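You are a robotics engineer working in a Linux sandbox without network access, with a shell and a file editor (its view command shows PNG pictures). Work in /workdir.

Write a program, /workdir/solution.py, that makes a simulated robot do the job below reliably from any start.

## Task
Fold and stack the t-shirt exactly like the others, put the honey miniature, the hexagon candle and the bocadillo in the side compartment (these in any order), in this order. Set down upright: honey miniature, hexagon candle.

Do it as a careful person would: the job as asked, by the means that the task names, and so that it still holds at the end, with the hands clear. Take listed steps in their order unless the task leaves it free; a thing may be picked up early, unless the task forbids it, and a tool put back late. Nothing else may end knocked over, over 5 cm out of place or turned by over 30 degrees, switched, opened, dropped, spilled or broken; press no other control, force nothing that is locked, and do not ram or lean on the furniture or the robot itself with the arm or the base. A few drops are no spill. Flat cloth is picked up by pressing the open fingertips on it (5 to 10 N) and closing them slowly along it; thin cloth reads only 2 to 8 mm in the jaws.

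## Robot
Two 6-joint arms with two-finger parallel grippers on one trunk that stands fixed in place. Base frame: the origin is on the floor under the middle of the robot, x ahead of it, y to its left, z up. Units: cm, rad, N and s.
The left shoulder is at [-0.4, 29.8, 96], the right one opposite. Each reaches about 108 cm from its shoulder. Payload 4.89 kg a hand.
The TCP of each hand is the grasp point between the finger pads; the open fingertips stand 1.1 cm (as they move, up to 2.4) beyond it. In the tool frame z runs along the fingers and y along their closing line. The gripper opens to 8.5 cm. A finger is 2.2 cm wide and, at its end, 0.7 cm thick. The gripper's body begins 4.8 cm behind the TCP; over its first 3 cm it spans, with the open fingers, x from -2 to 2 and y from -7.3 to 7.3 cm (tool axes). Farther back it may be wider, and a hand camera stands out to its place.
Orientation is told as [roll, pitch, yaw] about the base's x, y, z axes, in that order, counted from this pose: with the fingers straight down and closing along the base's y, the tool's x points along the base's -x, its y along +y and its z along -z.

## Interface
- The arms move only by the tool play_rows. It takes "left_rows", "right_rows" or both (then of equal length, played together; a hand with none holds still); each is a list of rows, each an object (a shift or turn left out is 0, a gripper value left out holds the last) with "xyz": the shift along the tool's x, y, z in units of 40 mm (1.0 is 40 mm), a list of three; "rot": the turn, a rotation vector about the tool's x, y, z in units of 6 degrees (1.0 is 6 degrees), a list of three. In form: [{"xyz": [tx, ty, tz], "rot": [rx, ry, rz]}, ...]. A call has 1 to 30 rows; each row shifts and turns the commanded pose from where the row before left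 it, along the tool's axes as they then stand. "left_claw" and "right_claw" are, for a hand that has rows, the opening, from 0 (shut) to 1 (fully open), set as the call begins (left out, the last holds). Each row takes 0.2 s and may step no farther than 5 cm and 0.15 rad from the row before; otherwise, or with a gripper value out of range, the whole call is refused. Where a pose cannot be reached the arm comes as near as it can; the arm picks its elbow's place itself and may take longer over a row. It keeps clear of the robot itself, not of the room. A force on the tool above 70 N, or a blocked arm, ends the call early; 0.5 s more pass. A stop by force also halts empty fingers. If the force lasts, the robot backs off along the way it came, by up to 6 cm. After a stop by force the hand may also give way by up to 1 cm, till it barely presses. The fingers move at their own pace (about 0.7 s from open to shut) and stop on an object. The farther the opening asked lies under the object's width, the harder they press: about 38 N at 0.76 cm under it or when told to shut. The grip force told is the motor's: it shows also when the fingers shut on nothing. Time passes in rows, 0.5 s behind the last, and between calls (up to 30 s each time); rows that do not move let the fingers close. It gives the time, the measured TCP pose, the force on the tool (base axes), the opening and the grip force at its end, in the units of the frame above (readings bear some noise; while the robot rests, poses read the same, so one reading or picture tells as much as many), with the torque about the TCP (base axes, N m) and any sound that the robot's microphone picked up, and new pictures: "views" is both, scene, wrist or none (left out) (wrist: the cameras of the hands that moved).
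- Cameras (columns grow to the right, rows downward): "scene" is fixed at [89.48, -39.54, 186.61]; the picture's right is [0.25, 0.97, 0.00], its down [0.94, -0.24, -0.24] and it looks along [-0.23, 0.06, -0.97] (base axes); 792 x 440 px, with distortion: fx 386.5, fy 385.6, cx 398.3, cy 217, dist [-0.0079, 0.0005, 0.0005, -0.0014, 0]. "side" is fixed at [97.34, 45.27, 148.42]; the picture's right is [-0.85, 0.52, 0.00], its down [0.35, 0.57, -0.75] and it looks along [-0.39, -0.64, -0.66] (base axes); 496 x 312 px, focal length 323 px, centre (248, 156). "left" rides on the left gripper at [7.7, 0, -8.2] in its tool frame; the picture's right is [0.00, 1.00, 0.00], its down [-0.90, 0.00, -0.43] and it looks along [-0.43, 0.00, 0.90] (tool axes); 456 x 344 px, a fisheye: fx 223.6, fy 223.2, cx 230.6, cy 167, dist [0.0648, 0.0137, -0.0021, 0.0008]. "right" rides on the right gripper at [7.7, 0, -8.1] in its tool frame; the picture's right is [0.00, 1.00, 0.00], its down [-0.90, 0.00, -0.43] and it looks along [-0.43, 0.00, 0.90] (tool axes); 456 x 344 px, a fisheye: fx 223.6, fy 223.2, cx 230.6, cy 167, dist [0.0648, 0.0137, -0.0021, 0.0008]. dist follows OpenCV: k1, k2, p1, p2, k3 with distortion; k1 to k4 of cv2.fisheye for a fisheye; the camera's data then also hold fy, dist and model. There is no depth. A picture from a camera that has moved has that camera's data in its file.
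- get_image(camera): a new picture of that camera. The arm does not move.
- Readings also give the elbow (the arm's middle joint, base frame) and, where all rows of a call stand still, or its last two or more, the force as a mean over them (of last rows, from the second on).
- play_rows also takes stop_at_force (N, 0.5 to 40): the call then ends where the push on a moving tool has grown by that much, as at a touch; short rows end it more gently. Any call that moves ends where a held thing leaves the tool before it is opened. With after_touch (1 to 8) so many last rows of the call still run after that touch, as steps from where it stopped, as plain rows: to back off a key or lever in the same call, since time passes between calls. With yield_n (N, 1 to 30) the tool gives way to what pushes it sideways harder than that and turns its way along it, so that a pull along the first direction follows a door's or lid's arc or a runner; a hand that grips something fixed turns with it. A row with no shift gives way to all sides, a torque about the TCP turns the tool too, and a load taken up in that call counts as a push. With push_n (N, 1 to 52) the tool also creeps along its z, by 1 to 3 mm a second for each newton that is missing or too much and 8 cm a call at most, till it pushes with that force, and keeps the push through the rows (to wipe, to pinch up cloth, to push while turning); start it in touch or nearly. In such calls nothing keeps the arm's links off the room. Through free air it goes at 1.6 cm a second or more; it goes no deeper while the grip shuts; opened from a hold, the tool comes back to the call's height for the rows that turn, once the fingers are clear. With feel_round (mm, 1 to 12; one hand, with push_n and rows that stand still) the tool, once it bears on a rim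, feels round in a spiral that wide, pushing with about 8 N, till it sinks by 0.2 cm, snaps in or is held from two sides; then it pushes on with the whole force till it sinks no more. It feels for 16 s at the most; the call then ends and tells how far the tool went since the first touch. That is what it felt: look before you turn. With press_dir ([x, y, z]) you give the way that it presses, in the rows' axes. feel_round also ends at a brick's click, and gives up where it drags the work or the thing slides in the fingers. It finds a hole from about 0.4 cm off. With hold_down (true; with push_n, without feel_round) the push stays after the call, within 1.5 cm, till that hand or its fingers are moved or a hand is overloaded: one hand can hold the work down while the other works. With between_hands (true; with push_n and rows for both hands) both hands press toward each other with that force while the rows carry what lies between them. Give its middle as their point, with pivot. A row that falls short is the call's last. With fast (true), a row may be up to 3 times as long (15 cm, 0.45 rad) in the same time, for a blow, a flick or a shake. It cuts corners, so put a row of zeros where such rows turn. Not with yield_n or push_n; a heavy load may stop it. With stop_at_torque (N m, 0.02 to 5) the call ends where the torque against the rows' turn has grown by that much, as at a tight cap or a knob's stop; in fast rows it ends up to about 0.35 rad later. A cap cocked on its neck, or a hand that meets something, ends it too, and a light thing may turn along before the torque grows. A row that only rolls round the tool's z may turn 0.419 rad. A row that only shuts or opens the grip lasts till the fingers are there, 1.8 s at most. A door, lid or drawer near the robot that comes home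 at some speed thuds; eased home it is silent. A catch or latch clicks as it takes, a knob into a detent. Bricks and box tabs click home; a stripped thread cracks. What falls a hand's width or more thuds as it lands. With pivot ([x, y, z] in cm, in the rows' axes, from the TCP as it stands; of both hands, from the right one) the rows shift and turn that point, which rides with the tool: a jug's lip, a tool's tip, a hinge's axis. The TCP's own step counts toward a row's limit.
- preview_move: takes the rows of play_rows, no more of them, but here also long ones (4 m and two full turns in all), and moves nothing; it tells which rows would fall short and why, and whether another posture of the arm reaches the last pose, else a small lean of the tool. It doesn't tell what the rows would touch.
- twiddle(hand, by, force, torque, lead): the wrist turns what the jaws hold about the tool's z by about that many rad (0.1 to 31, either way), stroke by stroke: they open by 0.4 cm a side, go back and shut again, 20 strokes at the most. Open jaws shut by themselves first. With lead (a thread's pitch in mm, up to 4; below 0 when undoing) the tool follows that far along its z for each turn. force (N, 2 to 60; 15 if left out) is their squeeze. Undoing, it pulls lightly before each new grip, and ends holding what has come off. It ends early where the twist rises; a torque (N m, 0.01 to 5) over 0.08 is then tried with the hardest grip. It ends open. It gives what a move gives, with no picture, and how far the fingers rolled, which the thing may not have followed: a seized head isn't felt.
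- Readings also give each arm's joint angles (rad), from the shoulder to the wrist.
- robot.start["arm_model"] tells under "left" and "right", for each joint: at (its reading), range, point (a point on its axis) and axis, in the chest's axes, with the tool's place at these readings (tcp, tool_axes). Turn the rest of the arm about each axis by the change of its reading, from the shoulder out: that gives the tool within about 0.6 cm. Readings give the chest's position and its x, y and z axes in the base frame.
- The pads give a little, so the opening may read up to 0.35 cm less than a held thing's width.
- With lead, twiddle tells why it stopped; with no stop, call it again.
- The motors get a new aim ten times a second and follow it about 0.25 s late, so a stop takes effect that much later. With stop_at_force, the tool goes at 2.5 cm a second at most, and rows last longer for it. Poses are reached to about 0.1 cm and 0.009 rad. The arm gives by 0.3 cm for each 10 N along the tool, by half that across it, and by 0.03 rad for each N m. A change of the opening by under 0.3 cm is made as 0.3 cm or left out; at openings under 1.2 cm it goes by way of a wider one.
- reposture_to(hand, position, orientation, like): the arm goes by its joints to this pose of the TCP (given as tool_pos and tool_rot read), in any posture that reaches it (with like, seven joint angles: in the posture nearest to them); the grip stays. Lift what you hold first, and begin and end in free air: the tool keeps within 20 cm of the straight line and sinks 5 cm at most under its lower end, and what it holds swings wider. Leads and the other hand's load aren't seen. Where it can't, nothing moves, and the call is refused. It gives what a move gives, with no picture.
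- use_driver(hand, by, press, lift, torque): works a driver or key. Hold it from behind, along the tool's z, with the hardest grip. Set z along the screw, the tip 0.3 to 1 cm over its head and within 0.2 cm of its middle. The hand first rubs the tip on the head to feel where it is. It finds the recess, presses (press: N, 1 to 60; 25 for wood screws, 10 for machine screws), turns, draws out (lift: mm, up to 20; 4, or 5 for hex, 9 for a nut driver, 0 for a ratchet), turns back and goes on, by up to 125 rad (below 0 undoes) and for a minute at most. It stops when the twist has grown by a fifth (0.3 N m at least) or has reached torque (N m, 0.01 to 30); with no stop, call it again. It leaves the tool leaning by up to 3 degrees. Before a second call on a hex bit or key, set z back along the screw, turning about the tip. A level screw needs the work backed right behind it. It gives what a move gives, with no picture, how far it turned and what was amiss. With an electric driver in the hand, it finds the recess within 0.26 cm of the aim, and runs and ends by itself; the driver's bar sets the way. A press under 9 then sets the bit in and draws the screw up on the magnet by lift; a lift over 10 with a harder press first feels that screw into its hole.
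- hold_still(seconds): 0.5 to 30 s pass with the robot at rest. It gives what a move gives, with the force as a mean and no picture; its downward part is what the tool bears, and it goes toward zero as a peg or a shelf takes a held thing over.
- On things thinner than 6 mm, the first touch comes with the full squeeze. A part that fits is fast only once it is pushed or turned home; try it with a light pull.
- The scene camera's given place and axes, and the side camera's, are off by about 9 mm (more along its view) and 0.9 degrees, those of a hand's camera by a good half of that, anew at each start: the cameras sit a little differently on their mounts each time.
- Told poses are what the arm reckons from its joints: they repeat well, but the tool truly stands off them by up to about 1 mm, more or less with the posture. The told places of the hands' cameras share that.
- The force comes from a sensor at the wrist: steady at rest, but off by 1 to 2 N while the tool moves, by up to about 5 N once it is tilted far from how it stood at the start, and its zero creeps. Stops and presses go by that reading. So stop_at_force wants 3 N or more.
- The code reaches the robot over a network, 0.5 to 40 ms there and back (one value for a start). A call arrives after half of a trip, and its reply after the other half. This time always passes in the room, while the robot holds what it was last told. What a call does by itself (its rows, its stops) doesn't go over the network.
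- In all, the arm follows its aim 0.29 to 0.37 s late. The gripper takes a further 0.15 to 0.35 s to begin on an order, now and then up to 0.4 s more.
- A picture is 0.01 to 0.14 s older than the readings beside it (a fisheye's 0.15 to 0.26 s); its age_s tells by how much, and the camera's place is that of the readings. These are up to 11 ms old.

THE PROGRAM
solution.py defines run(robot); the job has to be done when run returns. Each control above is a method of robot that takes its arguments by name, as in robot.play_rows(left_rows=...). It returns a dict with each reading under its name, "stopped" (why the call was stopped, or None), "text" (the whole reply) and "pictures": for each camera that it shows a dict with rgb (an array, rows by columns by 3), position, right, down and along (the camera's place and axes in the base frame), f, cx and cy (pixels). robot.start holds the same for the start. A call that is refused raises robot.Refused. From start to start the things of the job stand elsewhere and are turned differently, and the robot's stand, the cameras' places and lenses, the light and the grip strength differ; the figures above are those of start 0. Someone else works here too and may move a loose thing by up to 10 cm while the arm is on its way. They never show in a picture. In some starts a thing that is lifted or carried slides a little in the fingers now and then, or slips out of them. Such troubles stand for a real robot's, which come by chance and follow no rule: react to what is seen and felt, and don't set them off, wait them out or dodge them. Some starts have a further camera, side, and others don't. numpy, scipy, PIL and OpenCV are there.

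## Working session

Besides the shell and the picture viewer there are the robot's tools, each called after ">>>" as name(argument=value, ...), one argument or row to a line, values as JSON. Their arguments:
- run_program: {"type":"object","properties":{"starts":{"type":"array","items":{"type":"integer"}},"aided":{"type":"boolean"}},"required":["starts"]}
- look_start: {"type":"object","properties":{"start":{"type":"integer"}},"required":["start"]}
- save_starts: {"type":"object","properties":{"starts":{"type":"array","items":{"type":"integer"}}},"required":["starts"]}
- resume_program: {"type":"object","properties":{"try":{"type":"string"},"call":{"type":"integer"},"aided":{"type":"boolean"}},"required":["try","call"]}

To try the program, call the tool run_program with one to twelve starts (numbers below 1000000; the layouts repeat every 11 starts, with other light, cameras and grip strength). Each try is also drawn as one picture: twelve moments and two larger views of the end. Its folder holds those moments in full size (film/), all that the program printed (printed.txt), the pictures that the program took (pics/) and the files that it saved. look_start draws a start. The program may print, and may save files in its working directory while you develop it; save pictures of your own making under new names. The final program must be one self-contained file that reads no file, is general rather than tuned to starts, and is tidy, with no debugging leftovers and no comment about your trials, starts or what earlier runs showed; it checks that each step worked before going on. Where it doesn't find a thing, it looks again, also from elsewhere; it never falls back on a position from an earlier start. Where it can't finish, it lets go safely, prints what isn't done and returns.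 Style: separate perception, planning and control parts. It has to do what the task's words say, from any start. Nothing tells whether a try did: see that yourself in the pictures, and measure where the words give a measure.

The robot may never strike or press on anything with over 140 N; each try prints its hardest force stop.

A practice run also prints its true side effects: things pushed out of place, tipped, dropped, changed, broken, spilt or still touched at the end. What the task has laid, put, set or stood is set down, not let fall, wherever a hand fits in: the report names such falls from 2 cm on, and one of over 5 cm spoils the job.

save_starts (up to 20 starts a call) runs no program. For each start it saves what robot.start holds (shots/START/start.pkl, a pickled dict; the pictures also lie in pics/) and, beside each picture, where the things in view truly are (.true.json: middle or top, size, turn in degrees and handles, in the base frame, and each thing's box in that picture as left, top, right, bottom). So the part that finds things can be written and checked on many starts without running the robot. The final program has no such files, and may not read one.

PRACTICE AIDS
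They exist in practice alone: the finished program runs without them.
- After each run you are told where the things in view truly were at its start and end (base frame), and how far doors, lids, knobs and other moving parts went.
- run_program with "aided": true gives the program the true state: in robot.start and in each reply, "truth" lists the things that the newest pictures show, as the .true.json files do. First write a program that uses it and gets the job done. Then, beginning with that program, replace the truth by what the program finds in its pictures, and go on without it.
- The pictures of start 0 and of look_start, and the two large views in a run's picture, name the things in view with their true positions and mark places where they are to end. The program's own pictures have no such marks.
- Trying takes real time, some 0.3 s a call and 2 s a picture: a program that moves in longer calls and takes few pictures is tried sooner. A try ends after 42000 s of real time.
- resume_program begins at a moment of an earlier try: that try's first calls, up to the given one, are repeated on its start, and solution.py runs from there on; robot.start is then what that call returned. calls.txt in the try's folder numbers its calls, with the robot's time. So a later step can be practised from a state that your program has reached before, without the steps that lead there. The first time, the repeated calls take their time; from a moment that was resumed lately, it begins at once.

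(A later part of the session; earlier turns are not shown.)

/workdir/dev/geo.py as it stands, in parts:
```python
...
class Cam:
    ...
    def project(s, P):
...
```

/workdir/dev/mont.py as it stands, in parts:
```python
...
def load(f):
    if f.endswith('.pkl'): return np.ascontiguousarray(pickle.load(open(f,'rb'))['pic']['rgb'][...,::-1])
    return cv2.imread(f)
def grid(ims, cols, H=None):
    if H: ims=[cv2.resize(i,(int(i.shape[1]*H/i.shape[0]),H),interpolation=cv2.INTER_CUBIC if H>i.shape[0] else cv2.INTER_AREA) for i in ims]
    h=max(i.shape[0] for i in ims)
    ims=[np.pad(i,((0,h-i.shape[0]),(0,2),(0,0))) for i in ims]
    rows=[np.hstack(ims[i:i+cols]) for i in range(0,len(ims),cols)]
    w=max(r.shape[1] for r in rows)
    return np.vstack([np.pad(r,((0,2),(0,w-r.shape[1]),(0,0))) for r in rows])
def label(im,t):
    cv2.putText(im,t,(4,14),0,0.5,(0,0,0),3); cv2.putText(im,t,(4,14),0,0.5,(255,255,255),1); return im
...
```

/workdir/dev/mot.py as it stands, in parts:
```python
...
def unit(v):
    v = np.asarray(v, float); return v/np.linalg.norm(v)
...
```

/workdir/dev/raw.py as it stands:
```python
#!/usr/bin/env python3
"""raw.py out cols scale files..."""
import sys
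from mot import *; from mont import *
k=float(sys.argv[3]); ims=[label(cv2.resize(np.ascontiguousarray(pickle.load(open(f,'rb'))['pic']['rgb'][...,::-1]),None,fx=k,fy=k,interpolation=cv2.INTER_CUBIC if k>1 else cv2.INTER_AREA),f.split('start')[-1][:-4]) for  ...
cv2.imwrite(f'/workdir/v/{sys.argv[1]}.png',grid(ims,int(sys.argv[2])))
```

View /workdir/v/a.png

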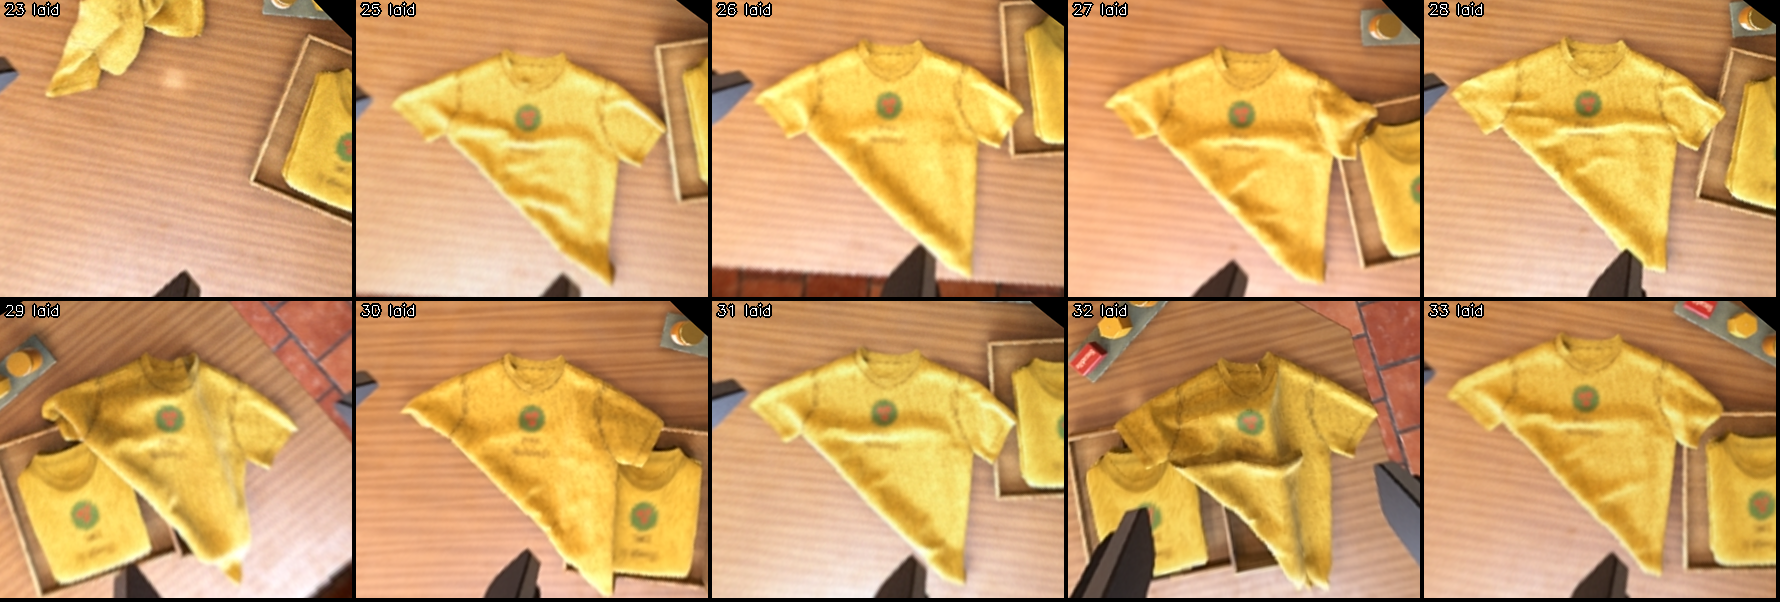

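View /workdir/v/b.png

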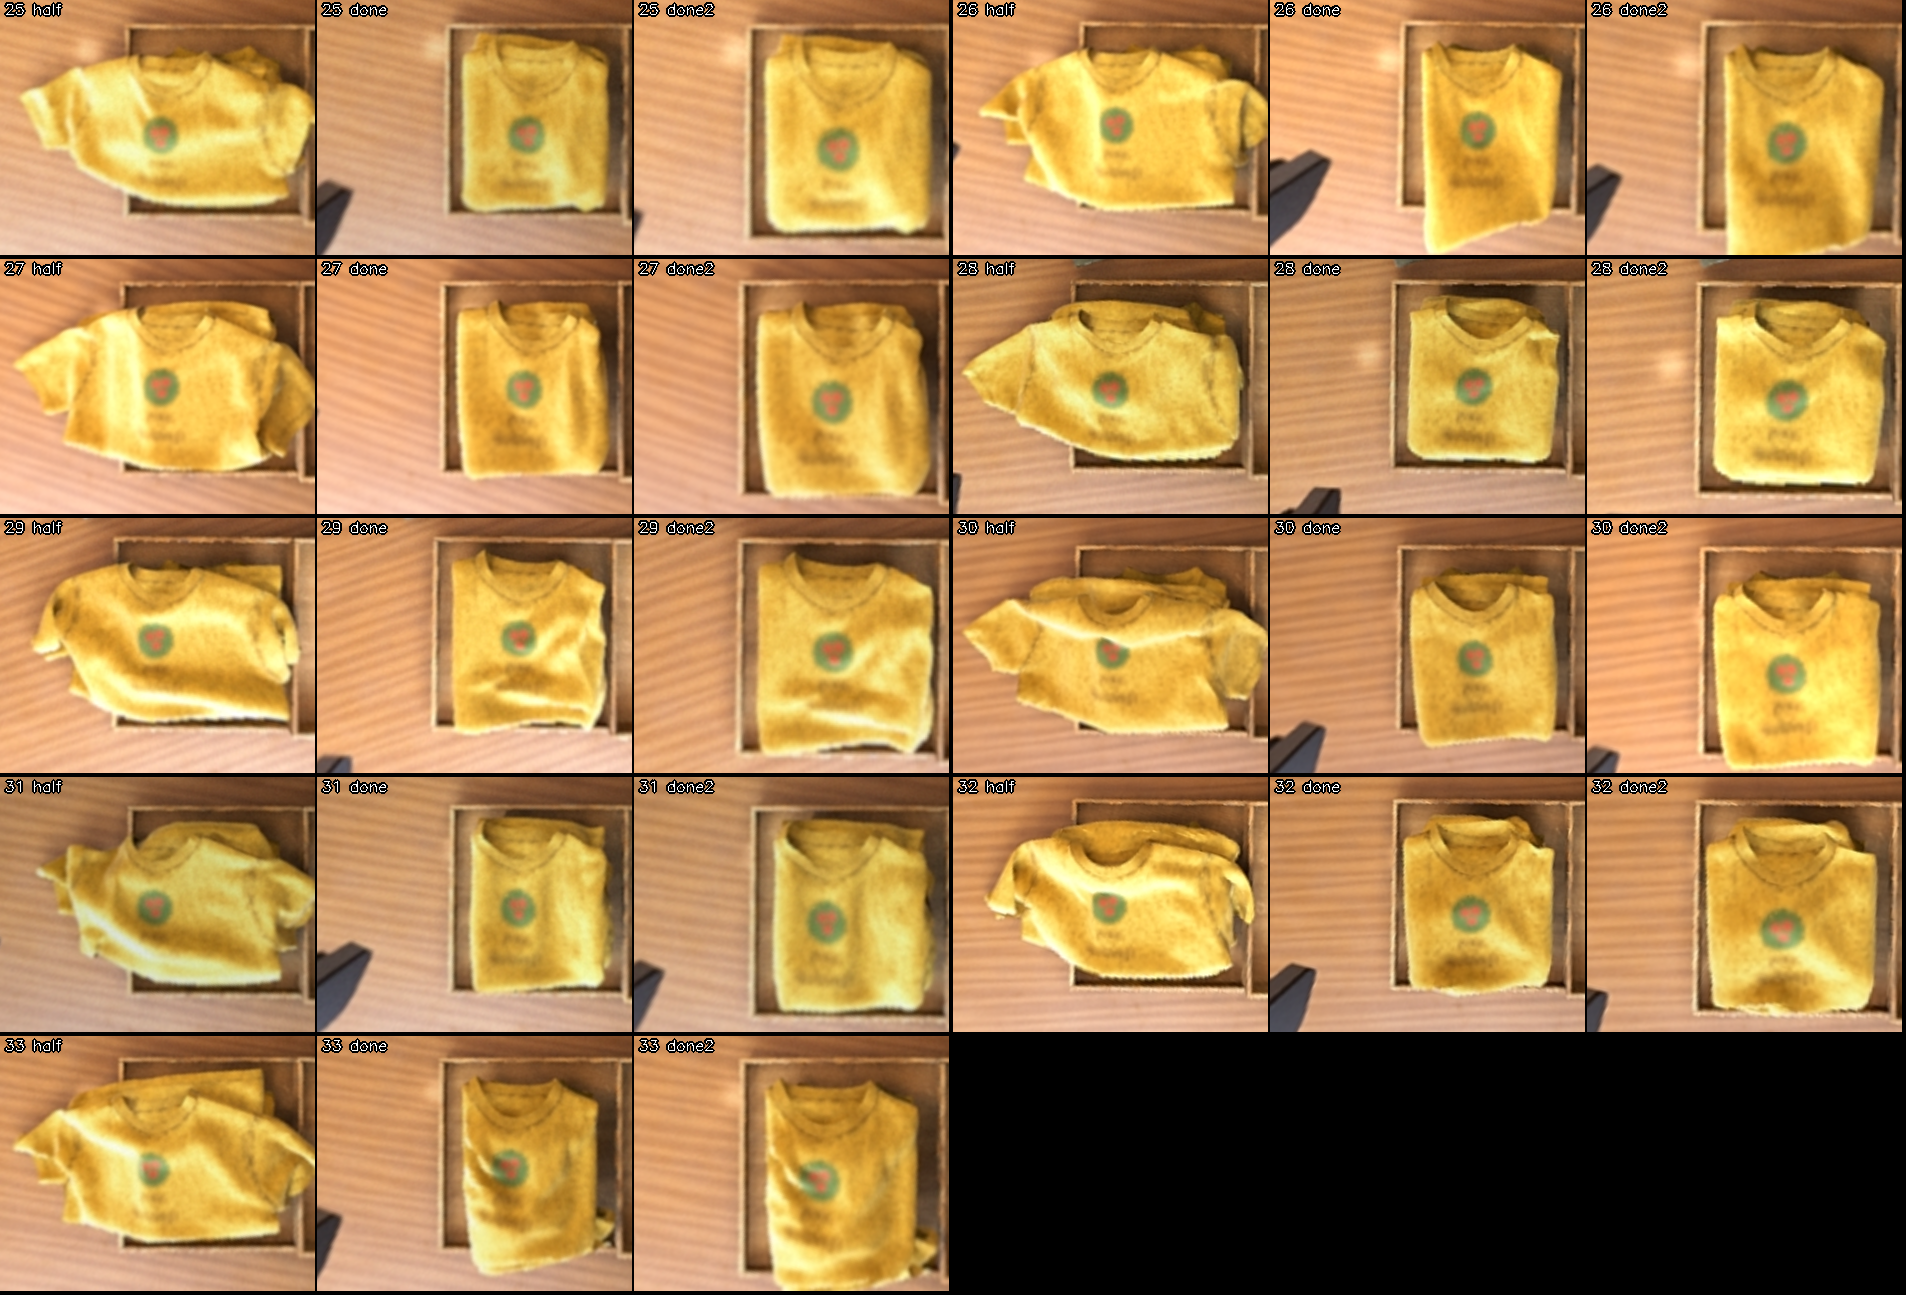

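```bash
cd /workdir/dev; for s in 25 26 27 28 29 30 31 32 33; do echo "--- $s" $(head -1 ../runs/012_start$s/log.txt | python -c "
import sys;d=eval(sys.stdin.read());print({k:d[k] for k in ('xs','hd','wa','u0','over')})"); grep -E -A1 "== (half|done|done2) " ../runs/012_start$s/log.txt | grep -v '^--' | cut -c1-170;  grep -E "== (sh|a|z|pat) |pat L|!!" ../runs/012_start$s/log.txt | grep -v "out of reach" | cut -c1-170; done
```

```text
--- 25 {'xs': 14.5, 'hd': 0, 'wa': 4.5, 'u0': 9, 'over': 3}
  == half [-19.3   6.5  -4.1] [8.5 5.  0.2] [13.4  2.9  0.1] [-28.1   4.1  -4.4] [-6.5  9.4  0.6] top 3.5
[ 9.5 -8.7] [12.3  4.5] [-29.    3.5] [-25.4  -4.5] [0.9, 2.5, -4.5, -4.1] 0.45
  == done [-1.2 11.3  0.2] [5.2 9.5 0.2] [3.  0.8 0.5] [5.3 2.9 0.1] [ 0.3 10.7  2.1] top 4.1
[ 8.6 -9.4] [9.6 9.9] [-7.6 12.9] [-8.6 -8.3] [1.6, 1.2, -0.6, 3.0] 0.28
  == done2 [-1.2 11.3  0.2] [5.  9.5 0.2] [3.  0.8 0.5] [5.3 2.9 0.1] [ 0.2 10.8  2. ] top 3.9
[ 9.  -9.1] [ 9.2 10. ] [-7.6 12.9] [-8.6 -8.3] [1.1, -0.5, -0.6, 2.0] 0.28
  == sh [-19.9   7.8   5.2] [7.4 3.5 5.1] [15.5  6.7 36. ] [-27.7   5.9  35.4] [-7.2 11.4 45.1] top 46.6
  == a [10.8 10.9 10.5] [10.8  9.3 30.5] [14.   0.5 24.2] [6.3 1.9 2.5] [ 7.2  9.8 26.9] top 36.9
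  == z [-1.6 11.3  0.2] [-10.8   9.4  14.6] [-7.6  0.8  8. ] [5.3 2.9 0.3] [-13.6   9.9  11.1] top 20.9
#76 [102.5s r2441] pat L[59.9  4.1] z80.70 F[0.6 0.3 1.2] w3.05 R[51.6 -8.1] z80.72 F[0.  0.3 1.3] w3.0 
  == pat [-1.2 11.3  0.2] [5.  9.5 0.2] [3.  0.8 0.5] [5.3 2.9 0.1] [ 0.2 10.8  2. ] top 3.9
#80 [107.9s r2516] pat L[71.6 -4. ] z80.67 F[0.9 0.4 1.6] w3.05 R[ 63.4 -16.1] z80.66 F[0.3 0.7 0.2] w3.0 
  == pat [-1.2 11.3  0.2] [5.  9.5 0.2] [3.  0.8 0.5] [5.3 2.9 0.1] [ 0.2 10.8  2. ] top 3.9
--- 26 {'xs': 14.5, 'hd': 1, 'wa': 4.5, 'u0': 9, 'over': 3}
  == half [-19.2   6.5  -4.5] [7.3 8.  0.8] [15.   1.  -2.2] [-27.9   0.4  -3.5] [-7.1  9.8  0.5] top 3.0
[ 8.9 -9.6] [7.1 9.4] [-27.6   1.2] [-21.3  -9.6] [1.7, 0.5, -2.6, -4.6] 0.49
  == done [  8.4 -10.2   0.2] [-0.7 -8.5  2.1] [-0.1  2.2  0.5] [5.7 0.6 0.1] [-1.5  9.9  0.2] top 5.7
[  8.4 -11. ] [9.9 7.8] [-8.2 10.2] [ -6.8 -15.2] [2.6, 1.8, 1.3, 2.3] 0.29
  == done2 [  8.5 -10.3   0.2] [-0.7 -8.5  2. ] [-0.1  2.2  0.5] [5.7 0.6 0.2] [-1.5  9.9  0.2] top 4.9
[  8.3 -11. ] [10.   7.5] [-8.4 10.2] [ -7.1 -15.3] [2.4, 1.4, 1.2, 1.2] 0.3
  == sh [-19.7  11.1   5. ] [7.3 8.  6. ] [15.4 12.3 36.9] [-26.6   9.9  34.4] [-7.5 16.1 45.7] top 47.3
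  == a [ 9.2 -8.5  1.9] [13.  -9.4 14.4] [12.2  1.7 23.4] [5.7 0.4 1.9] [ 8.7 10.1 25.2] top 36.4
  == z [  8.3 -10.4   0.4] [-1.4 -9.1  3.3] [-8.8  1.9  7.5] [5.7 0.6 0.1] [-11.7   9.9   9.4] top 20.5
#88 [125.9s r2883] pat L[57.8 -4.4] z80.66 F[-0.6  0.6  2.2] w2.94 R[ 48.8 -16.1] z80.80 F[-0.1  1.5 -0.3] w3.04 
  == pat [  8.4 -10.2   0.2] [-0.7 -8.5  2.1] [-0.1  2.2  0.5] [5.7 0.6 0.2] [-1.5  9.9  0.2] top 5.6
#92 [129.8s r2933] pat L[ 69.3 -13.1] z81.21 F[-1.4  1.4 13. ] w3.01 R[ 60.2 -24.7] z80.80 F[ 0.   1.  -0.5] w3.04 
  == pat [  8.5 -10.3   0.2] [-0.7 -8.5  2. ] [-0.1  2.2  0.5] [5.7 0.6 0.2] [-1.5  9.9  0.2] top 4.9
--- 27 {'xs': 15.5, 'hd': 1, 'wa': 4.5, 'u0': 9, 'over': 3}
  == half [-18.7   6.4  -4.5] [7.3 9.  1.1] [15.4 -1.9 -2.5] [-28.4   3.   -3.9] [-5.5  9.4  0.7] top 4.2
[15.3 -3.5] [ 7.6 10. ] [-28.4   3. ] [-21.   -9.1] [-2.2, 1.4, -3.9, -2.8] 0.51
  == done [0.8 8.4 0.2] [5.6 9.1 0.4] [ 3.9 -2.1  0.9] [4.5 3.4 0.1] [1.1 9.7 0.7] top 4.4
[  9.1 -10.3] [ 8.1 10.7] [-8.6  9.9] [ -7.1 -10.1] [2.7, 0.6, 1.6, 2.1] 0.28
  == done2 [0.7 8.4 0.2] [5.6 9.1 0.4] [ 3.9 -2.1  0.9] [4.5 3.4 0.1] [1.  9.7 0.6] top 3.5
[10.  -9.6] [ 8.1 10.6] [-8.7 10. ] [ -7.2 -10.4] [1.3, 0.0, 1.4, 1.1] 0.29
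  == sh [-19.   11.2   5.1] [7.6 9.2 5.3] [13.  10.1 34.2] [-25.8  10.1  34.8] [-6.6 16.3 44.8] top 46.5
  == a [10.1  7.7 10.1] [10.3  9.  30.8] [13.4 -2.  25.1] [4.9 2.5 3.2] [ 8.1  9.6 27.8] top 37.0
  == z [-0.5  8.1  2.1] [-11.5   8.9  14.9] [-8.5 -1.9  8.6] [4.5 3.4 0.2] [-12.9   9.8  12.1] top 21.1
#73 [99.8s r2545] pat L[60.4 -1.3] z80.78 F[-0.5  0.6 -0.8] w3.04 R[ 53.1 -13.9] z80.85 F[-0.1  0.   1. ] w3.0 
  == pat [0.8 8.4 0.2] [5.6 9.1 0.4] [ 3.9 -2.1  0.9] [4.5 3.4 0.1] [1.1 9.7 0.6] top 4.3
#77 [104.9s r2627] pat L[72.8 -8.4] z80.81 F[ 0.2  1.4 -0.4] w3.04 R[ 65.5 -21.1] z80.77 F[0.1 0.4 0.2] w3.0 
  == pat [0.7 8.4 0.2] [5.6 9.1 0.4] [ 3.9 -2.1  0.9] [4.5 3.4 0.1] [1.  9.7 0.6] top 3.5
--- 28 {'xs': 13.5, 'hd': 0, 'wa': 5.5, 'u0': 9, 'over': 3}
  == half [-16.    4.9  -4.6] [1.9 3.8 1.1] [12.2 -0.1 -3.9] [-28.7   1.2  -4.6] [-6.5  8.8  1.2] top 3.7
[9.5 5.9] [-28.9   1.2] [-26.2  -4.3] [11.  -7.5] [0.4, -3.8, -4.1, -1.4] 0.45
  == done [ 0.  11.   0.2] [5.3 4.3 0.9] [-0.7  1.1  1.3] [3.6 3.  0.1] [ 0.5 10.   1.7] top 4.3
[7.8 9.9] [-8.1 11.5] [-9.2 -7.6] [ 8.5 -8.3] [2.0, -0.8, 2.4, 3.2] 0.27
  == done2 [ 0.  11.   0.2] [5.5 4.3 0.9] [-0.7  1.1  1.3] [3.6 3.  0.2] [ 0.3 10.2  1.6] top 4.1
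[8.  9.7] [-8.1 11.6] [-9.4 -7.6] [ 8.3 -8.2] [1.9, -1.1, 1.9, 3.1] 0.27
  == sh [-16.9   5.4   5.3] [1.9 4.6 5. ] [16.1  9.6 35. ] [-22.6   4.7  33. ] [-6.4 10.  46.2] top 47.5
  == a [9.5 9.7 9.1] [10.6  4.4 32.5] [13.5  0.6 24.6] [4.1 2.2 2.9] [ 7.2  9.5 27.4] top 37.0
  == z [-0.4 10.7  0.5] [-11.2   4.3  16.4] [-7.9  1.   8.3] [3.6 3.  0.2] [-13.7   9.6  11.8] top 21.1
#85 [115.3s r2740] pat L[67.6  5.3] z80.83 F[ 1.1 -0.2  0.5] w3.04 R[55.7 -2.9] z80.83 F[0.7 0.2 2.5] w2.95 
  == pat [ 0.  11.   0.2] [5.5 4.3 0.9] [-0.7  1.1  1.3] [3.6 3.  0.2] [ 0.3 10.2  1.6] top 4.1
#89 [119.1s r2786] pat L[75.8 -6.4] z80.79 F[ 1.8 -0.2  0.3] w3.04 R[ 63.9 -14.6] z80.78 F[0.1 0.1 0.9] w2.95 
  == pat [ 0.  11.   0.2] [5.5 4.3 0.9] [-0.7  1.1  1.3] [3.6 3.  0.2] [ 0.3 10.2  1.6] top 4.1
--- 29 {'xs': 13.5, 'hd': 1, 'wa': 4.5, 'u0': 9, 'over': 3}
  == half [-17.4   5.8  -4.5] [ 9.2  9.9 -0.2] [11.6 -2.7  0.8] [-21.6  -1.6  -2. ] [-6.4  9.6  0.5] top 3.4
[ 9.9 10.2] [-22.    6.1] [-19.9  -9.2] [10.3 -8.9] [0.5, -4.3, -4.6, 2.2] 0.45
  == done [-1.4  7.9  0.2] [3.5 9.  0.2] [1.7 2.8 0.6] [4.7 3.  0.1] [-0.1 10.6  0.2] top 4.2
[ 9. 10.] [-9.  11.1] [ -7.8 -10.4] [ 9.8 -9.6] [0.9, 1.1, 2.7, 1.1] 0.29
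  == done2 [-1.4  7.9  0.2] [3.5 9.  0.2] [1.7 2.8 0.6] [4.7 3.  0.1] [-0.2 10.7  0.2] top 3.9
[10.3  8.7] [-9.1 11. ] [ -8.2 -10.5] [10.1 -9.5] [2.8, 0.9, 1.7, 0.7] 0.3
  == sh [-18.   10.6   5.4] [8.9 9.7 5.7] [10.3 14.1 33.1] [-22.6   9.6  34.5] [-6.6 15.7 46.1] top 47.4
  == a [9.5 7.7 9.9] [ 9.7  9.7 29. ] [14.6  2.3 24.5] [5.5 2.1 2.5] [ 8.3 10.4 26.5] top 37.0
  == z [-1.7  7.7  1.4] [-11.2   9.7  13.2] [-7.9  2.4  8. ] [4.7 3.  0.2] [-13.1  10.6  11. ] top 21.2
#74 [106.4s r2568] pat L[72.  -8.7] z80.69 F[ 0.5 -0.7 -0.6] w3.0 R[ 58.5 -14.5] z80.78 F[0.7 0.7 2.5] w2.96 
  == pat [-1.4  7.9  0.2] [3.5 9.  0.2] [1.7 2.8 0.6] [4.7 3.  0.1] [-0.2 10.7  0.2] top 4.2
#78 [111.8s r2651] pat L[ 77.5 -21.9] z80.61 F[0.1 0.1 2.1] w3.0 R[ 64.1 -27.6] z80.71 F[0.9 0.2 2. ] w2.96 
  == pat [-1.4  7.9  0.2] [3.5 9.  0.2] [1.7 2.8 0.6] [4.7 3.  0.1] [-0.2 10.7  0.2] top 3.9
   !! stopped in row 6 (right hand): the held thing left the tool; the commanded pose is now the measured one
--- 30 {'xs': 15.5, 'hd': 0, 'wa': 4.5, 'u0': 10.5, 'over': 3}
  == half [-19.1   5.3  -4.5] [8.2 6.6 0.3] [14.9  0.9 -2.5] [-29.9   1.7  -4.5] [-7.3  5.3  0.7] top 3.6
[14.9  1.7] [-29.9   1.7] [-26.2  -5.2] [11.8 -7.2] [-1.4, -4.5, -4.2, -0.3] 0.5
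  == done [-0.   7.8  1.1] [5.2 8.2 0.2] [1.1 0.4 0.6] [4.6 0.9 0.1] [-1.6  8.1  1.5] top 4.2
[8.9 9.8] [-8.6  9.8] [ -7.7 -12. ] [  8.8 -11.1] [1.2, 1.0, 1.7, 2.6] 0.28
  == done2 [-0.   7.8  1.1] [5.2 8.2 0.2] [1.1 0.4 0.5] [4.6 0.9 0.1] [-1.5  8.3  1.5] top 3.6
[8.9 9.7] [-8.5  9.9] [ -7.8 -12. ] [  9.3 -10.6] [1.1, 0.9, 1.4, 2.5] 0.29
  == sh [-21.1   7.1   5.2] [8.  5.7 5.4] [12.3  5.5 35.6] [-29.3   8.9  36. ] [-7.  12.9 42. ] top 45.2
  == a [12.   8.5  9.7] [11.6  8.2 30.9] [13.6  0.3 24.1] [4.9 0.5 2.2] [ 9.8  6.3 25.4] top 36.8
  == z [-1.   7.9  1.5] [-11.4   8.2  15.1] [-9.5  0.4  7.9] [4.6 0.9 0.2] [-11.8   6.4   9.9] top 20.9
#74 [106.0s r2706] pat L[ 69.7 -10.9] z80.82 F[-1.2  0.2  0.8] w3.01 R[ 57.7 -19. ] z80.70 F[0.9 0.2 0.7] w3.04 
  == pat [-0.   7.8  1.1] [5.2 8.2 0.2] [1.1 0.4 0.6] [4.6 0.9 0.1] [-1.6  8.1  1.5] top 4.2
#78 [110.2s r2747] pat L[ 77.6 -22.7] z81.03 F[ 1.3 -0.2 -0.3] w2.96 R[ 65.7 -30.9] z80.75 F[ 0.8 -0.9  1.1] w3.04 
  == pat [-0.   7.8  1.1] [5.2 8.2 0.2] [1.1 0.4 0.5] [4.6 0.9 0.1] [-1.5  8.3  1.5] top 3.6
--- 31 {'xs': 13.5, 'hd': 1, 'wa': 5.5, 'u0': 10.5, 'over': 3}
  == half [-16.4   1.9  -4.6] [5.1 8.2 0.2] [13.9  2.7 -0.8] [-26.2   5.   -3.4] [-7.4  9.7  0.7] top 3.1
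[ 8.6 -8.9] [ 5.8 11. ] [-27.    4.5] [-20.3  -8.1] [1.8, 0.1, -4.0, -3.8] 0.46
  == done [ 0.3 10.1  0.2] [5.  8.7 0.3] [4.2 3.  0.5] [8.1 2.4 0.2] [-1.3 10.7  1.2] top 4.5
[10.  -7.9] [ 9.5 11. ] [-7.7 12.4] [-7.3 -9.3] [0.4, 0.3, 1.2, 3.2] 0.27
  == done2 [ 0.3 10.1  0.2] [5.  8.7 0.2] [4.2 3.  0.6] [8.1 2.4 0.2] [-1.4 10.7  1.1] top 4.1
[ 9.9 -7.9] [ 9.4 11. ] [-7.8 12.3] [-7.5 -9.4] [0.4, -0.1, 1.2, 1.8] 0.28
  == sh [-19.1   8.7   6.3] [4.6 8.5 5.8] [15.7 15.1 36.2] [-26.3  10.7  34.2] [-7.4 15.9 45.2] top 47.1
  == a [10.5  9.4  9.6] [11.6  8.6 30.4] [15.9  2.5 26. ] [8.6 1.7 1. ] [ 9.6  9.9 25.2] top 36.6
  == z [0.1 9.9 0.7] [-11.1   8.6  14.7] [-7.5  2.6  9.6] [7.5 2.  0.7] [-12.3  10.1   9.6] top 20.7
#92 [119.8s r2941] pat L[66.1 -1.5] z80.65 F[-0.4 -1.1  1. ] w3.0 R[ 57.1 -12.8] z80.77 F[-0.5 -0.2  1.6] w2.95 
  == pat [ 0.3 10.1  0.2] [5.  8.7 0.2] [4.2 3.  0.6] [8.1 2.4 0.2] [-1.4 10.7  1.1] top 4.2
#96 [125.4s r3005] pat L[ 77.2 -10.5] z80.72 F[-0.7 -0.3  1.1] w3.0 R[ 68.1 -21.8] z80.72 F[-0.4 -0.1  1.5] w2.95 
  == pat [ 0.3 10.1  0.2] [5.  8.7 0.2] [4.2 3.  0.6] [8.1 2.4 0.2] [-1.4 10.7  1.1] top 4.1
--- 32 {'xs': 13.5, 'hd': 0, 'wa': 4.5, 'u0': 7.5, 'over': 3}
  == half [-15.7   4.4  -4.5] [10.3  8.3 -0.2] [13.  -1.7 -0.7] [-22.1  -2.4  -2.6] [-7.3  6.9  1.3] top 3.6
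[10.3  8.3] [-21.3   6.7] [-24.7  -4.1] [10.9 -6.7] [-0.2, -3.1, -4.5, -2.2] 0.45
  == done [1.1 7.7 0.2] [0.2 7.3 0.5] [-1.1  1.5  2.1] [1.9 1.4 0.1] [-0.7  9.2  0.7] top 5.3
[9.7 7.8] [-10.1   8.8] [-8.6 -9.1] [  8.  -10.3] [3.2, 0.8, 2.1, 2.1] 0.28
  == done2 [1.1 7.7 0.2] [0.1 7.4 0.6] [-1.1  1.5  2.1] [1.9 1.4 0.1] [-0.9  9.2  0.7] top 3.9
[ 6.1 11.2] [-10.3   8.7] [-8.8 -9.2] [  8.  -10.3] [0.8, 0.6, 1.4, 1.6] 0.29
  == sh [-17.8   4.    5.2] [9.5 5.6 5.8] [10.6  4.3 34.6] [-21.1   4.6  33.5] [-7.3 11.7 44.4] top 46.2
  == a [11.3  7.7  9.2] [ 9.8  7.6 26.8] [11.5  1.5 24.1] [2.5 1.  2.7] [ 6.8  8.6 26.3] top 36.9
  == z [0.5 7.7 0.4] [-10.4   7.5  10.8] [-8.5  1.7  7.9] [1.8 1.5 0.1] [-13.3   8.8  10.5] top 20.9
#73 [100.6s r2769] pat L[79.4  1.1] z80.77 F[ 0.5 -0.4 -0.3] w3.05 R[68.1 -8. ] z80.73 F[ 1.  -1.1  1.2] w2.97 
  == pat [1.1 7.7 0.2] [0.1 7.4 0.5] [-1.1  1.5  2.1] [1.9 1.4 0.1] [-0.8  9.2  0.7] top 5.2
#77 [106.5s r2840] pat L[ 88.4 -10. ] z80.93 F[-0.2 -1.   2.1] w3.05 R[ 77.1 -19.1] z80.70 F[ 0.4 -1.2  1.1] w2.97 
  == pat [1.1 7.7 0.2] [0.1 7.4 0.6] [-1.1  1.5  2.1] [1.9 1.4 0.1] [-0.9  9.2  0.7] top 3.9
--- 33 {'xs': 14.5, 'hd': 1, 'wa': 3.8, 'u0': 9, 'over': 4.5}
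  == half [-20.6   5.2  -4.5] [ 7.1 12.  -1.1] [15.9 -0.2 -1. ] [-27.9   2.1  -3. ] [-7.9  8.4  0.9] top 2.4
[16.2 -1.8] [ 6.9 12.4] [-28.5   2.5] [-21.8  -9.6] [-0.8, 0.0, -4.0, -3.5] 0.51
  == done [ 9.  -7.3  0.1] [  0.8 -10.7   1.3] [-0.7  0.7  1.9] [5.3 2.9 0.2] [-1.5 10.4  0.4] top 5.2
[ 11.1 -11.3] [9.2 8.2] [-8.7 10.5] [ -6.2 -13.8] [0.2, 1.7, 0.7, 1.6] 0.29
  == done2 [ 8.9 -7.4  0.1] [  0.8 -10.8   1.3] [-0.7  0.7  1.9] [5.3 2.9 0.2] [-1.5 10.4  0.4] top 4.7
[ 11.  -11.6] [9.2 8.2] [-8.8 10.4] [ -6.4 -13.7] [0.5, 1.3, 0.7, 1.0] 0.3
  == sh [-22.   12.    5.1] [ 7.6 10.   4.1] [12.9  9.8 34. ] [-25.4  10.1  35.2] [-6.8 16.9 43.9] top 45.8
   !! stopped in row 12 (left hand): the held thing left the tool; the commanded pose is now the measured one
  == a [ 6.8 -7.2  0.2] [ 11.  -10.   12.4] [12.7  0.4 24.3] [5.6 3.  1.1] [ 8.4 10.4 25.5] top 36.4
  == z [ 8.9 -7.3  0.2] [  0.4 -10.2   2.8] [-7.6  0.4  9.8] [5.3 2.9 0.2] [-12.5  10.2   9.6] top 20.5
#92 [117.7s r2727] pat L[71.6  8.6] z80.71 F[-0.3 -0.1  1.4] w3.04 R[62.6 -2.9] z80.71 F[ 1.4 -0.3  1.6] w3.04 
  == pat [ 8.9 -7.4  0.1] [  0.8 -10.7   1.3] [-0.7  0.7  1.9] [5.3 2.9 0.2] [-1.5 10.4  0.4] top 5.1
#96 [121.4s r2775] pat L[82.9 -0.2] z80.79 F[-0.5  0.5  2.5] w3.08 R[ 73.9 -11.6] z80.76 F[ 1.  -1.1  1.1] w3.04 
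  == pat [ 8.9 -7.4  0.1] [  0.8 -10.8   1.3] [-0.7  0.7  1.9] [5.3 2.9 0.2] [-1.5 10.4  0.4] top 4.7
```

```bash
cd /workdir/dev; python - <<'E'
import glob,re
for run in ('010','011','012'):
  for f in sorted(glob.glob(f'../runs/{run}_start*/log.txt')):
    L=open(f).read().split('\n'); v=eval(L[0]) if L[0].startswith('{') else {}
    i=[k for k,l in enumerate(L) if '== half' in l]
    if not i: continue
    seg=L[i[0]:]; j=[k for k,l in enumerate(seg) if '== a ' in l]
    if not j: continue
    seg=seg[:j[0]+1]
    ws=[re.findall(r' w([\d.]+)',l) for l in seg if 'shut' in l or 'line A' in l]
    pr=[l.strip()[6:] for l in seg if 'press' in l]
    h=re.findall(r'\[([^\]]*)\]',seg[0])[1]; a=re.findall(r'\[([^\]]*)\]',seg[-1])[1]
    print(f[8:19], 'wa',v.get('wa'),'p1',v.get('p1'),'| hem1',h.split(),'->',a.split(),'|',pr[-1] if pr else '',len(pr),'|',ws)
E
```

```text
010_start0/ wa 3.5 p1 None | hem1 ['16.6', '5.7', '-3.8'] -> ['-6.7', '7.8', '7.1'] | {'left': (np.float64(79.38), np.float64(4.6)), 'right': (np.float64(79.61), np.float64(7.6))} 2 | [['0.19', '0.59'], ['0.19', '0.51']]
010_start1/ wa 3.5 p1 None | hem1 ['18.', '12.5', '-3.6'] -> ['-7.3', '7.4', '4.7'] | {'left': (np.float64(79.43), np.float64(5.2)), 'right': (np.float64(79.62), np.float64(7.3))} 2 | [['0.29', '0.61'], ['0.29', '0.29']]
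010_start12 wa 3.5 p1 None | hem1 ['21.7', '7.7', '-3.9'] -> ['-3.2', '-0.5', '1.7'] | {'left': (np.float64(79.49), np.float64(5.9)), 'right': (np.float64(79.65), np.float64(7.4))} 1 | [['0.44', '0.36'], ['0.4', '0.36']]
010_start14 wa 2.5 p1 None | hem1 ['19.', '11.9', '-2.9'] -> ['19.1', '11.9', '-2.9'] | {'left': (np.float64(79.24), np.float64(6.8)), 'right': (np.float64(79.62), np.float64(5.9))} 3 | [['0.0', '0.37'], ['0.0', '0.31']]
010_start4/ wa 3.5 p1 None | hem1 ['14.6', '13.4', '-0.7'] -> ['-7.9', '12.3', '13.7'] | {'left': (np.float64(79.04), np.float64(3.3)), 'right': (np.float64(79.39), np.float64(7.6))} 3 | [['0.19', '0.57'], ['0.19', '0.49']]
010_start9/ wa 4.5 p1 None | hem1 ['19.7', '10.6', '-3.9'] -> ['-6.', '11.6', '5.3'] | {'left': (np.float64(79.03), np.float64(3.8)), 'right': (np.float64(79.51), np.float64(5.9))} 3 | [['0.28', '0.67'], ['0.28', '0.53']]
011_start0/ wa 3.5 p1 6.3 | hem1 ['6.7', '3.1', '0.6'] -> ['5.8', '5.8', '27.9'] | l 79.56 5.1 r 79.62 6.7 1 | [['0.49', '0.65'], ['0.49', '0.35']]
011_start14 wa 3.5 p1 6.3 | hem1 ['8.3', '11.3', '-3.9'] -> ['6.', '10.1', '22.7'] | l 79.28 4.7 r 79.63 7.5 2 | [['0.24', '0.48'], ['0.24', '0.44']]
011_start3/ wa 3.5 p1 6.3 | hem1 ['6.9', '5.5', '0.2'] -> ['5.9', '8.4', '25.8'] | l 79.45 4.9 r 79.65 8.6 2 | [['0.48', '0.44'], ['0.44', '0.44']]
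011_start4/ wa 3.5 p1 6.3 | hem1 ['2.7', '5.4', '0.4'] -> ['6.8', '10.', '27.3'] | l 79.68 6.3 2 | [['0.0', '0.72'], ['0.27', '0.72'], ['0.23', '0.65']]
011_start5/ wa 4.5 p1 6.3 | hem1 ['7.3', '5.2', '0.4'] -> ['6.', '8.', '28.8'] | l 79.60 6.4 r 79.64 5.0 1 | [['0.68', '0.65'], ['0.65', '0.61']]
011_start6/ wa 3.5 p1 6.3 | hem1 ['7.2', '10.3', '0.1'] -> ['7.2', '11.5', '29.7'] | l 79.44 5.6 r 79.57 7.7 1 | [['0.32', '0.52'], ['0.32', '0.52']]
011_start7/ wa 3.5 p1 6.3 | hem1 ['7.8', '2.7', '0.9'] -> ['2.7', '-13.6', '12.'] | l 79.64 6.1 r 79.56 7.2 2 | [['0.36', '0.44'], ['0.21', '0.4']]
011_start8/ wa 3 p1 6.3 | hem1 ['10.2', '7.1', '-2.2'] -> ['7.5', '-14.', '14.2'] | l 79.42 7.3 r 79.59 7.6 1 | [['0.44', '0.29'], ['0.4', '0.29']]
011_start9/ wa 4.5 p1 6.3 | hem1 ['5.5', '3.9', '0.2'] -> ['5.4', '7.5', '23.4'] | l 79.25 5.4 r 79.68 7.3 2 | [['0.25', '0.67'], ['0.25', '0.59']]
012_start25 wa 4.5 p1 5.0 | hem1 ['8.5', '5.', '0.2'] -> ['10.8', '9.3', '30.5'] | l 79.26 5.3 r 79.73 10.0 2 | [['0.28', '0.59'], ['0.28', '0.56']]
012_start26 wa 4.5 p1 5.0 | hem1 ['7.3', '8.', '0.8'] -> ['13.', '-9.4', '14.4'] | l 79.61 8.5 r 79.65 4.8 1 | [['0.32', '0.38'], ['0.32', '0.35']]
012_start27 wa 4.5 p1 5.0 | hem1 ['7.3', '9.', '1.1'] -> ['10.3', '9.', '30.8'] | l 79.58 4.1 r 79.60 8.1 1 | [['0.4', '0.76'], ['0.4', '0.69']]
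012_start28 wa 5.5 p1 5.0 | hem1 ['1.9', '3.8', '1.1'] -> ['10.6', '4.4', '32.5'] | l 79.16 5.4 r 79.78 6.7 3 | [['0.53', '0.76'], ['0.53', '0.72']]
012_start29 wa 4.5 p1 5.0 | hem1 ['9.2', '9.9', '-0.2'] -> ['9.7', '9.7', '29.'] | l 79.40 5.5 r 79.62 6.5 2 | [['0.34', '0.49'], ['0.34', '0.46']]
012_start30 wa 4.5 p1 5.0 | hem1 ['8.2', '6.6', '0.3'] -> ['11.6', '8.2', '30.9'] | l 79.67 5.5 r 79.63 7.5 1 | [['0.51', '0.48'], ['0.48', '0.45']]
012_start31 wa 5.5 p1 5.0 | hem1 ['5.1', '8.2', '0.2'] -> ['11.6', '8.6', '30.4'] | l 79.31 6.0 r 79.53 7.3 2 | [['0.41', '0.67'], ['0.41', '0.65']]
012_start32 wa 4.5 p1 5.0 | hem1 ['10.3', '8.3', '-0.2'] -> ['9.8', '7.6', '26.8'] | l 79.35 4.4 r 79.67 5.6 2 | [['0.39', '0.73'], ['0.39', '0.64']]
012_start33 wa 3.8 p1 5.0 | hem1 ['7.1', '12.', '-1.1'] -> ['11.', '-10.', '12.4'] | l 79.51 5.3 r 79.61 6.7 1 | [['0.23', '0.36'], ['0.23', '0.36']]
```

```bash
cd /workdir/dev; python - <<'E'
import glob
from mot import *; from mont import *
ims=[]
for s in (25,27,28,29,30,31,32):
    for tag in ('oblique_left','done2_side'):
        fs=glob.glob(f'../runs/012_start{s}/*{tag}.pkl')
        if not fs: continue
        d=pickle.load(open(fs[0],'rb')); C=Cam(d['pic']); t=[t for t in d['truth'] if t['name']=='yellow t-shirt'][0]; c=np.array(t['centre'])-[0,0,1.5]
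        f=unit(c-C.pos); r=unit(np.cross(f,[0,0,1])); dn=np.cross(f,r); D=np.linalg.norm(c-C.pos); k=1.25 if 'obl' in tag else 1
        X,Y=np.meshgrid(np.linspace(-17,17,470)*k,np.linspace(-11,11,304)*k); uv=C.project(c+X[...,None]*r+Y[...,None]*dn).astype(np.float32)
        ims.append(label(np.ascontiguousarray(cv2.remap(C.rgb,uv[...,0],uv[...,1],cv2.INTER_CUBIC)[...,::-1]),f'{s} {tag}'))
cv2.imwrite('../v/a.png',grid(ims,4))
E
```

```text
(no output)
```

View /workdir/v/a.png

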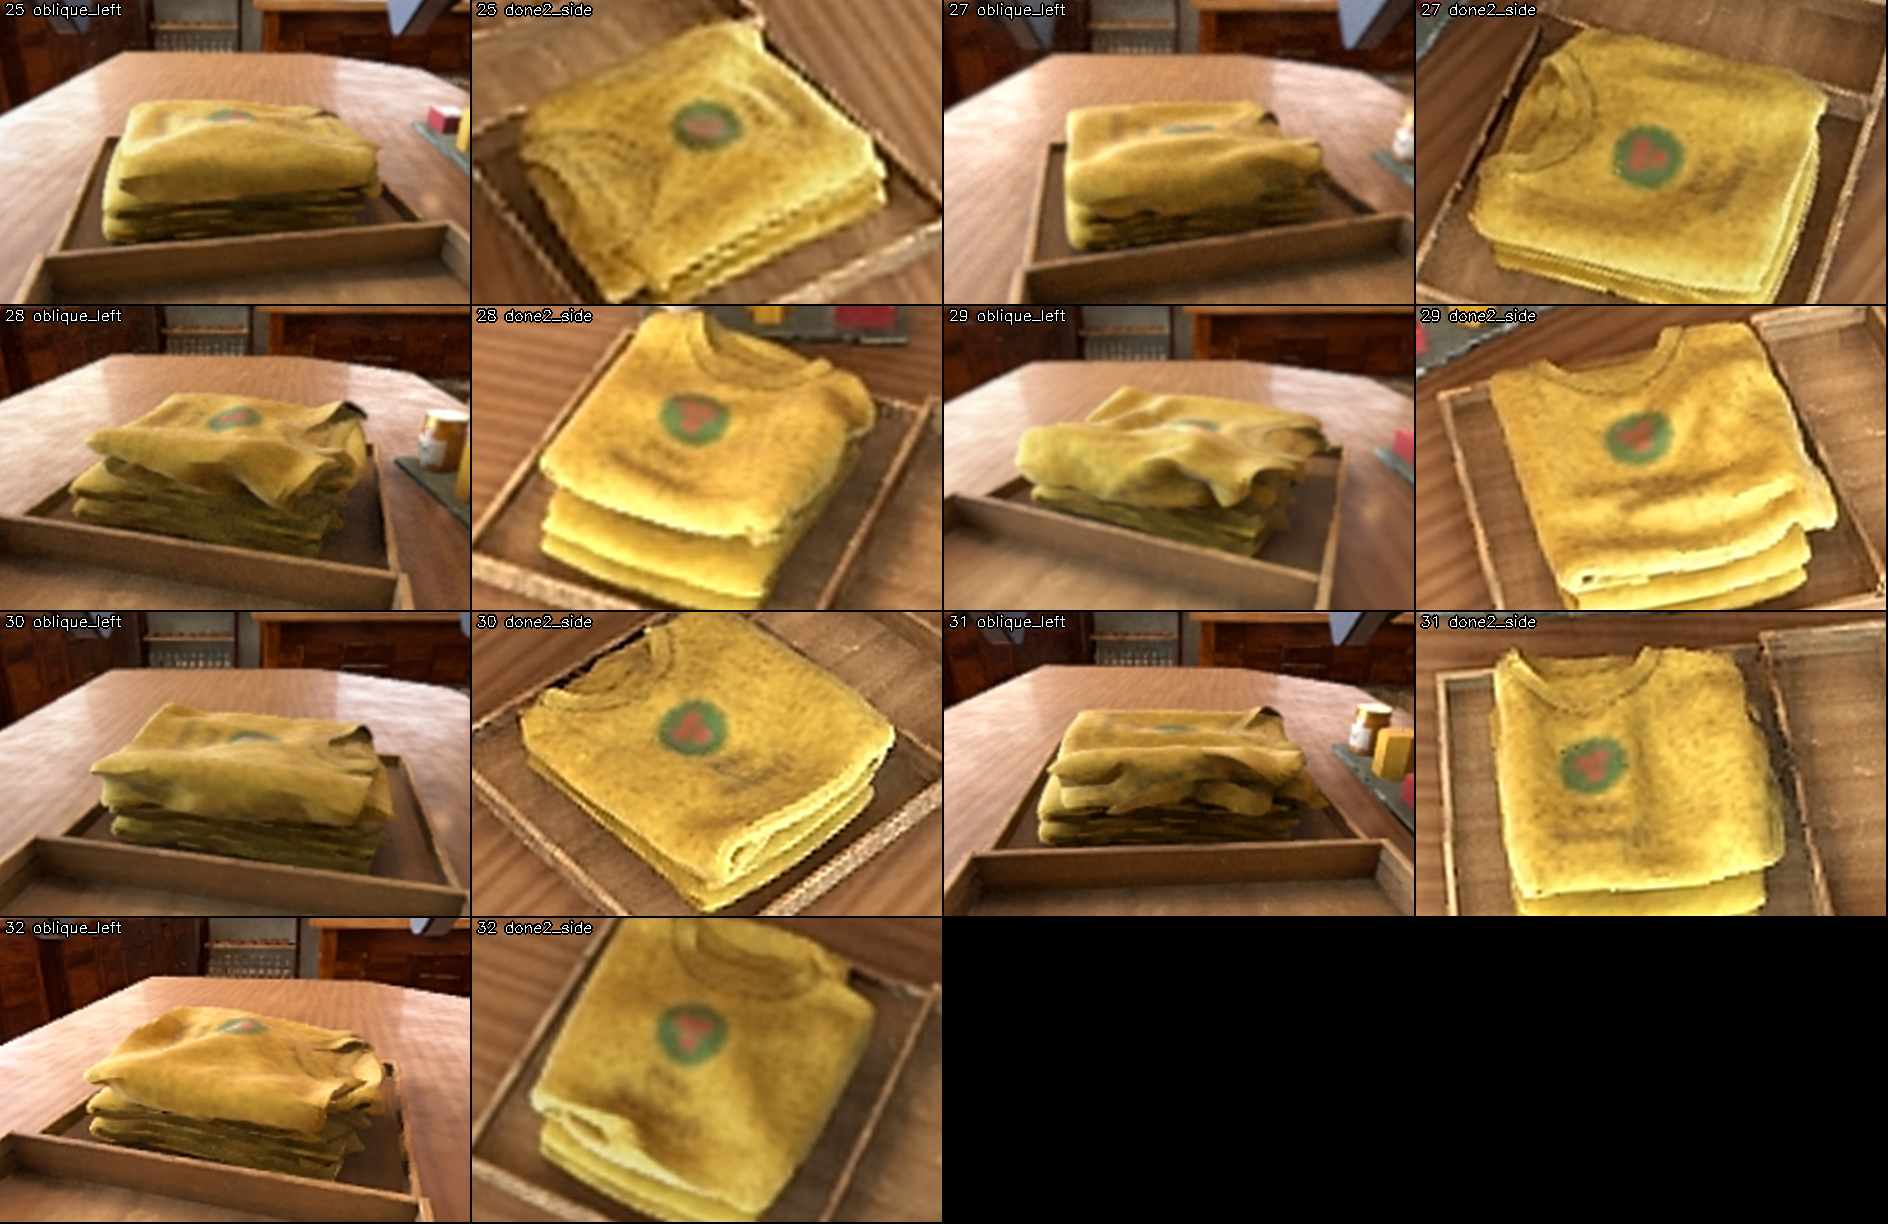

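```bash
cd /workdir
cd dev; python raw.py a 4 1 ../runs/012_start{25,29,31,32}/*{pile,heap,gifts}_right.pkl; python raw.py b 3 .8 ../runs/012_start{22,23,25,26,27,28,29,30,31,32,33,38}/*start_scene.pkl
```

```text
(no output)
```

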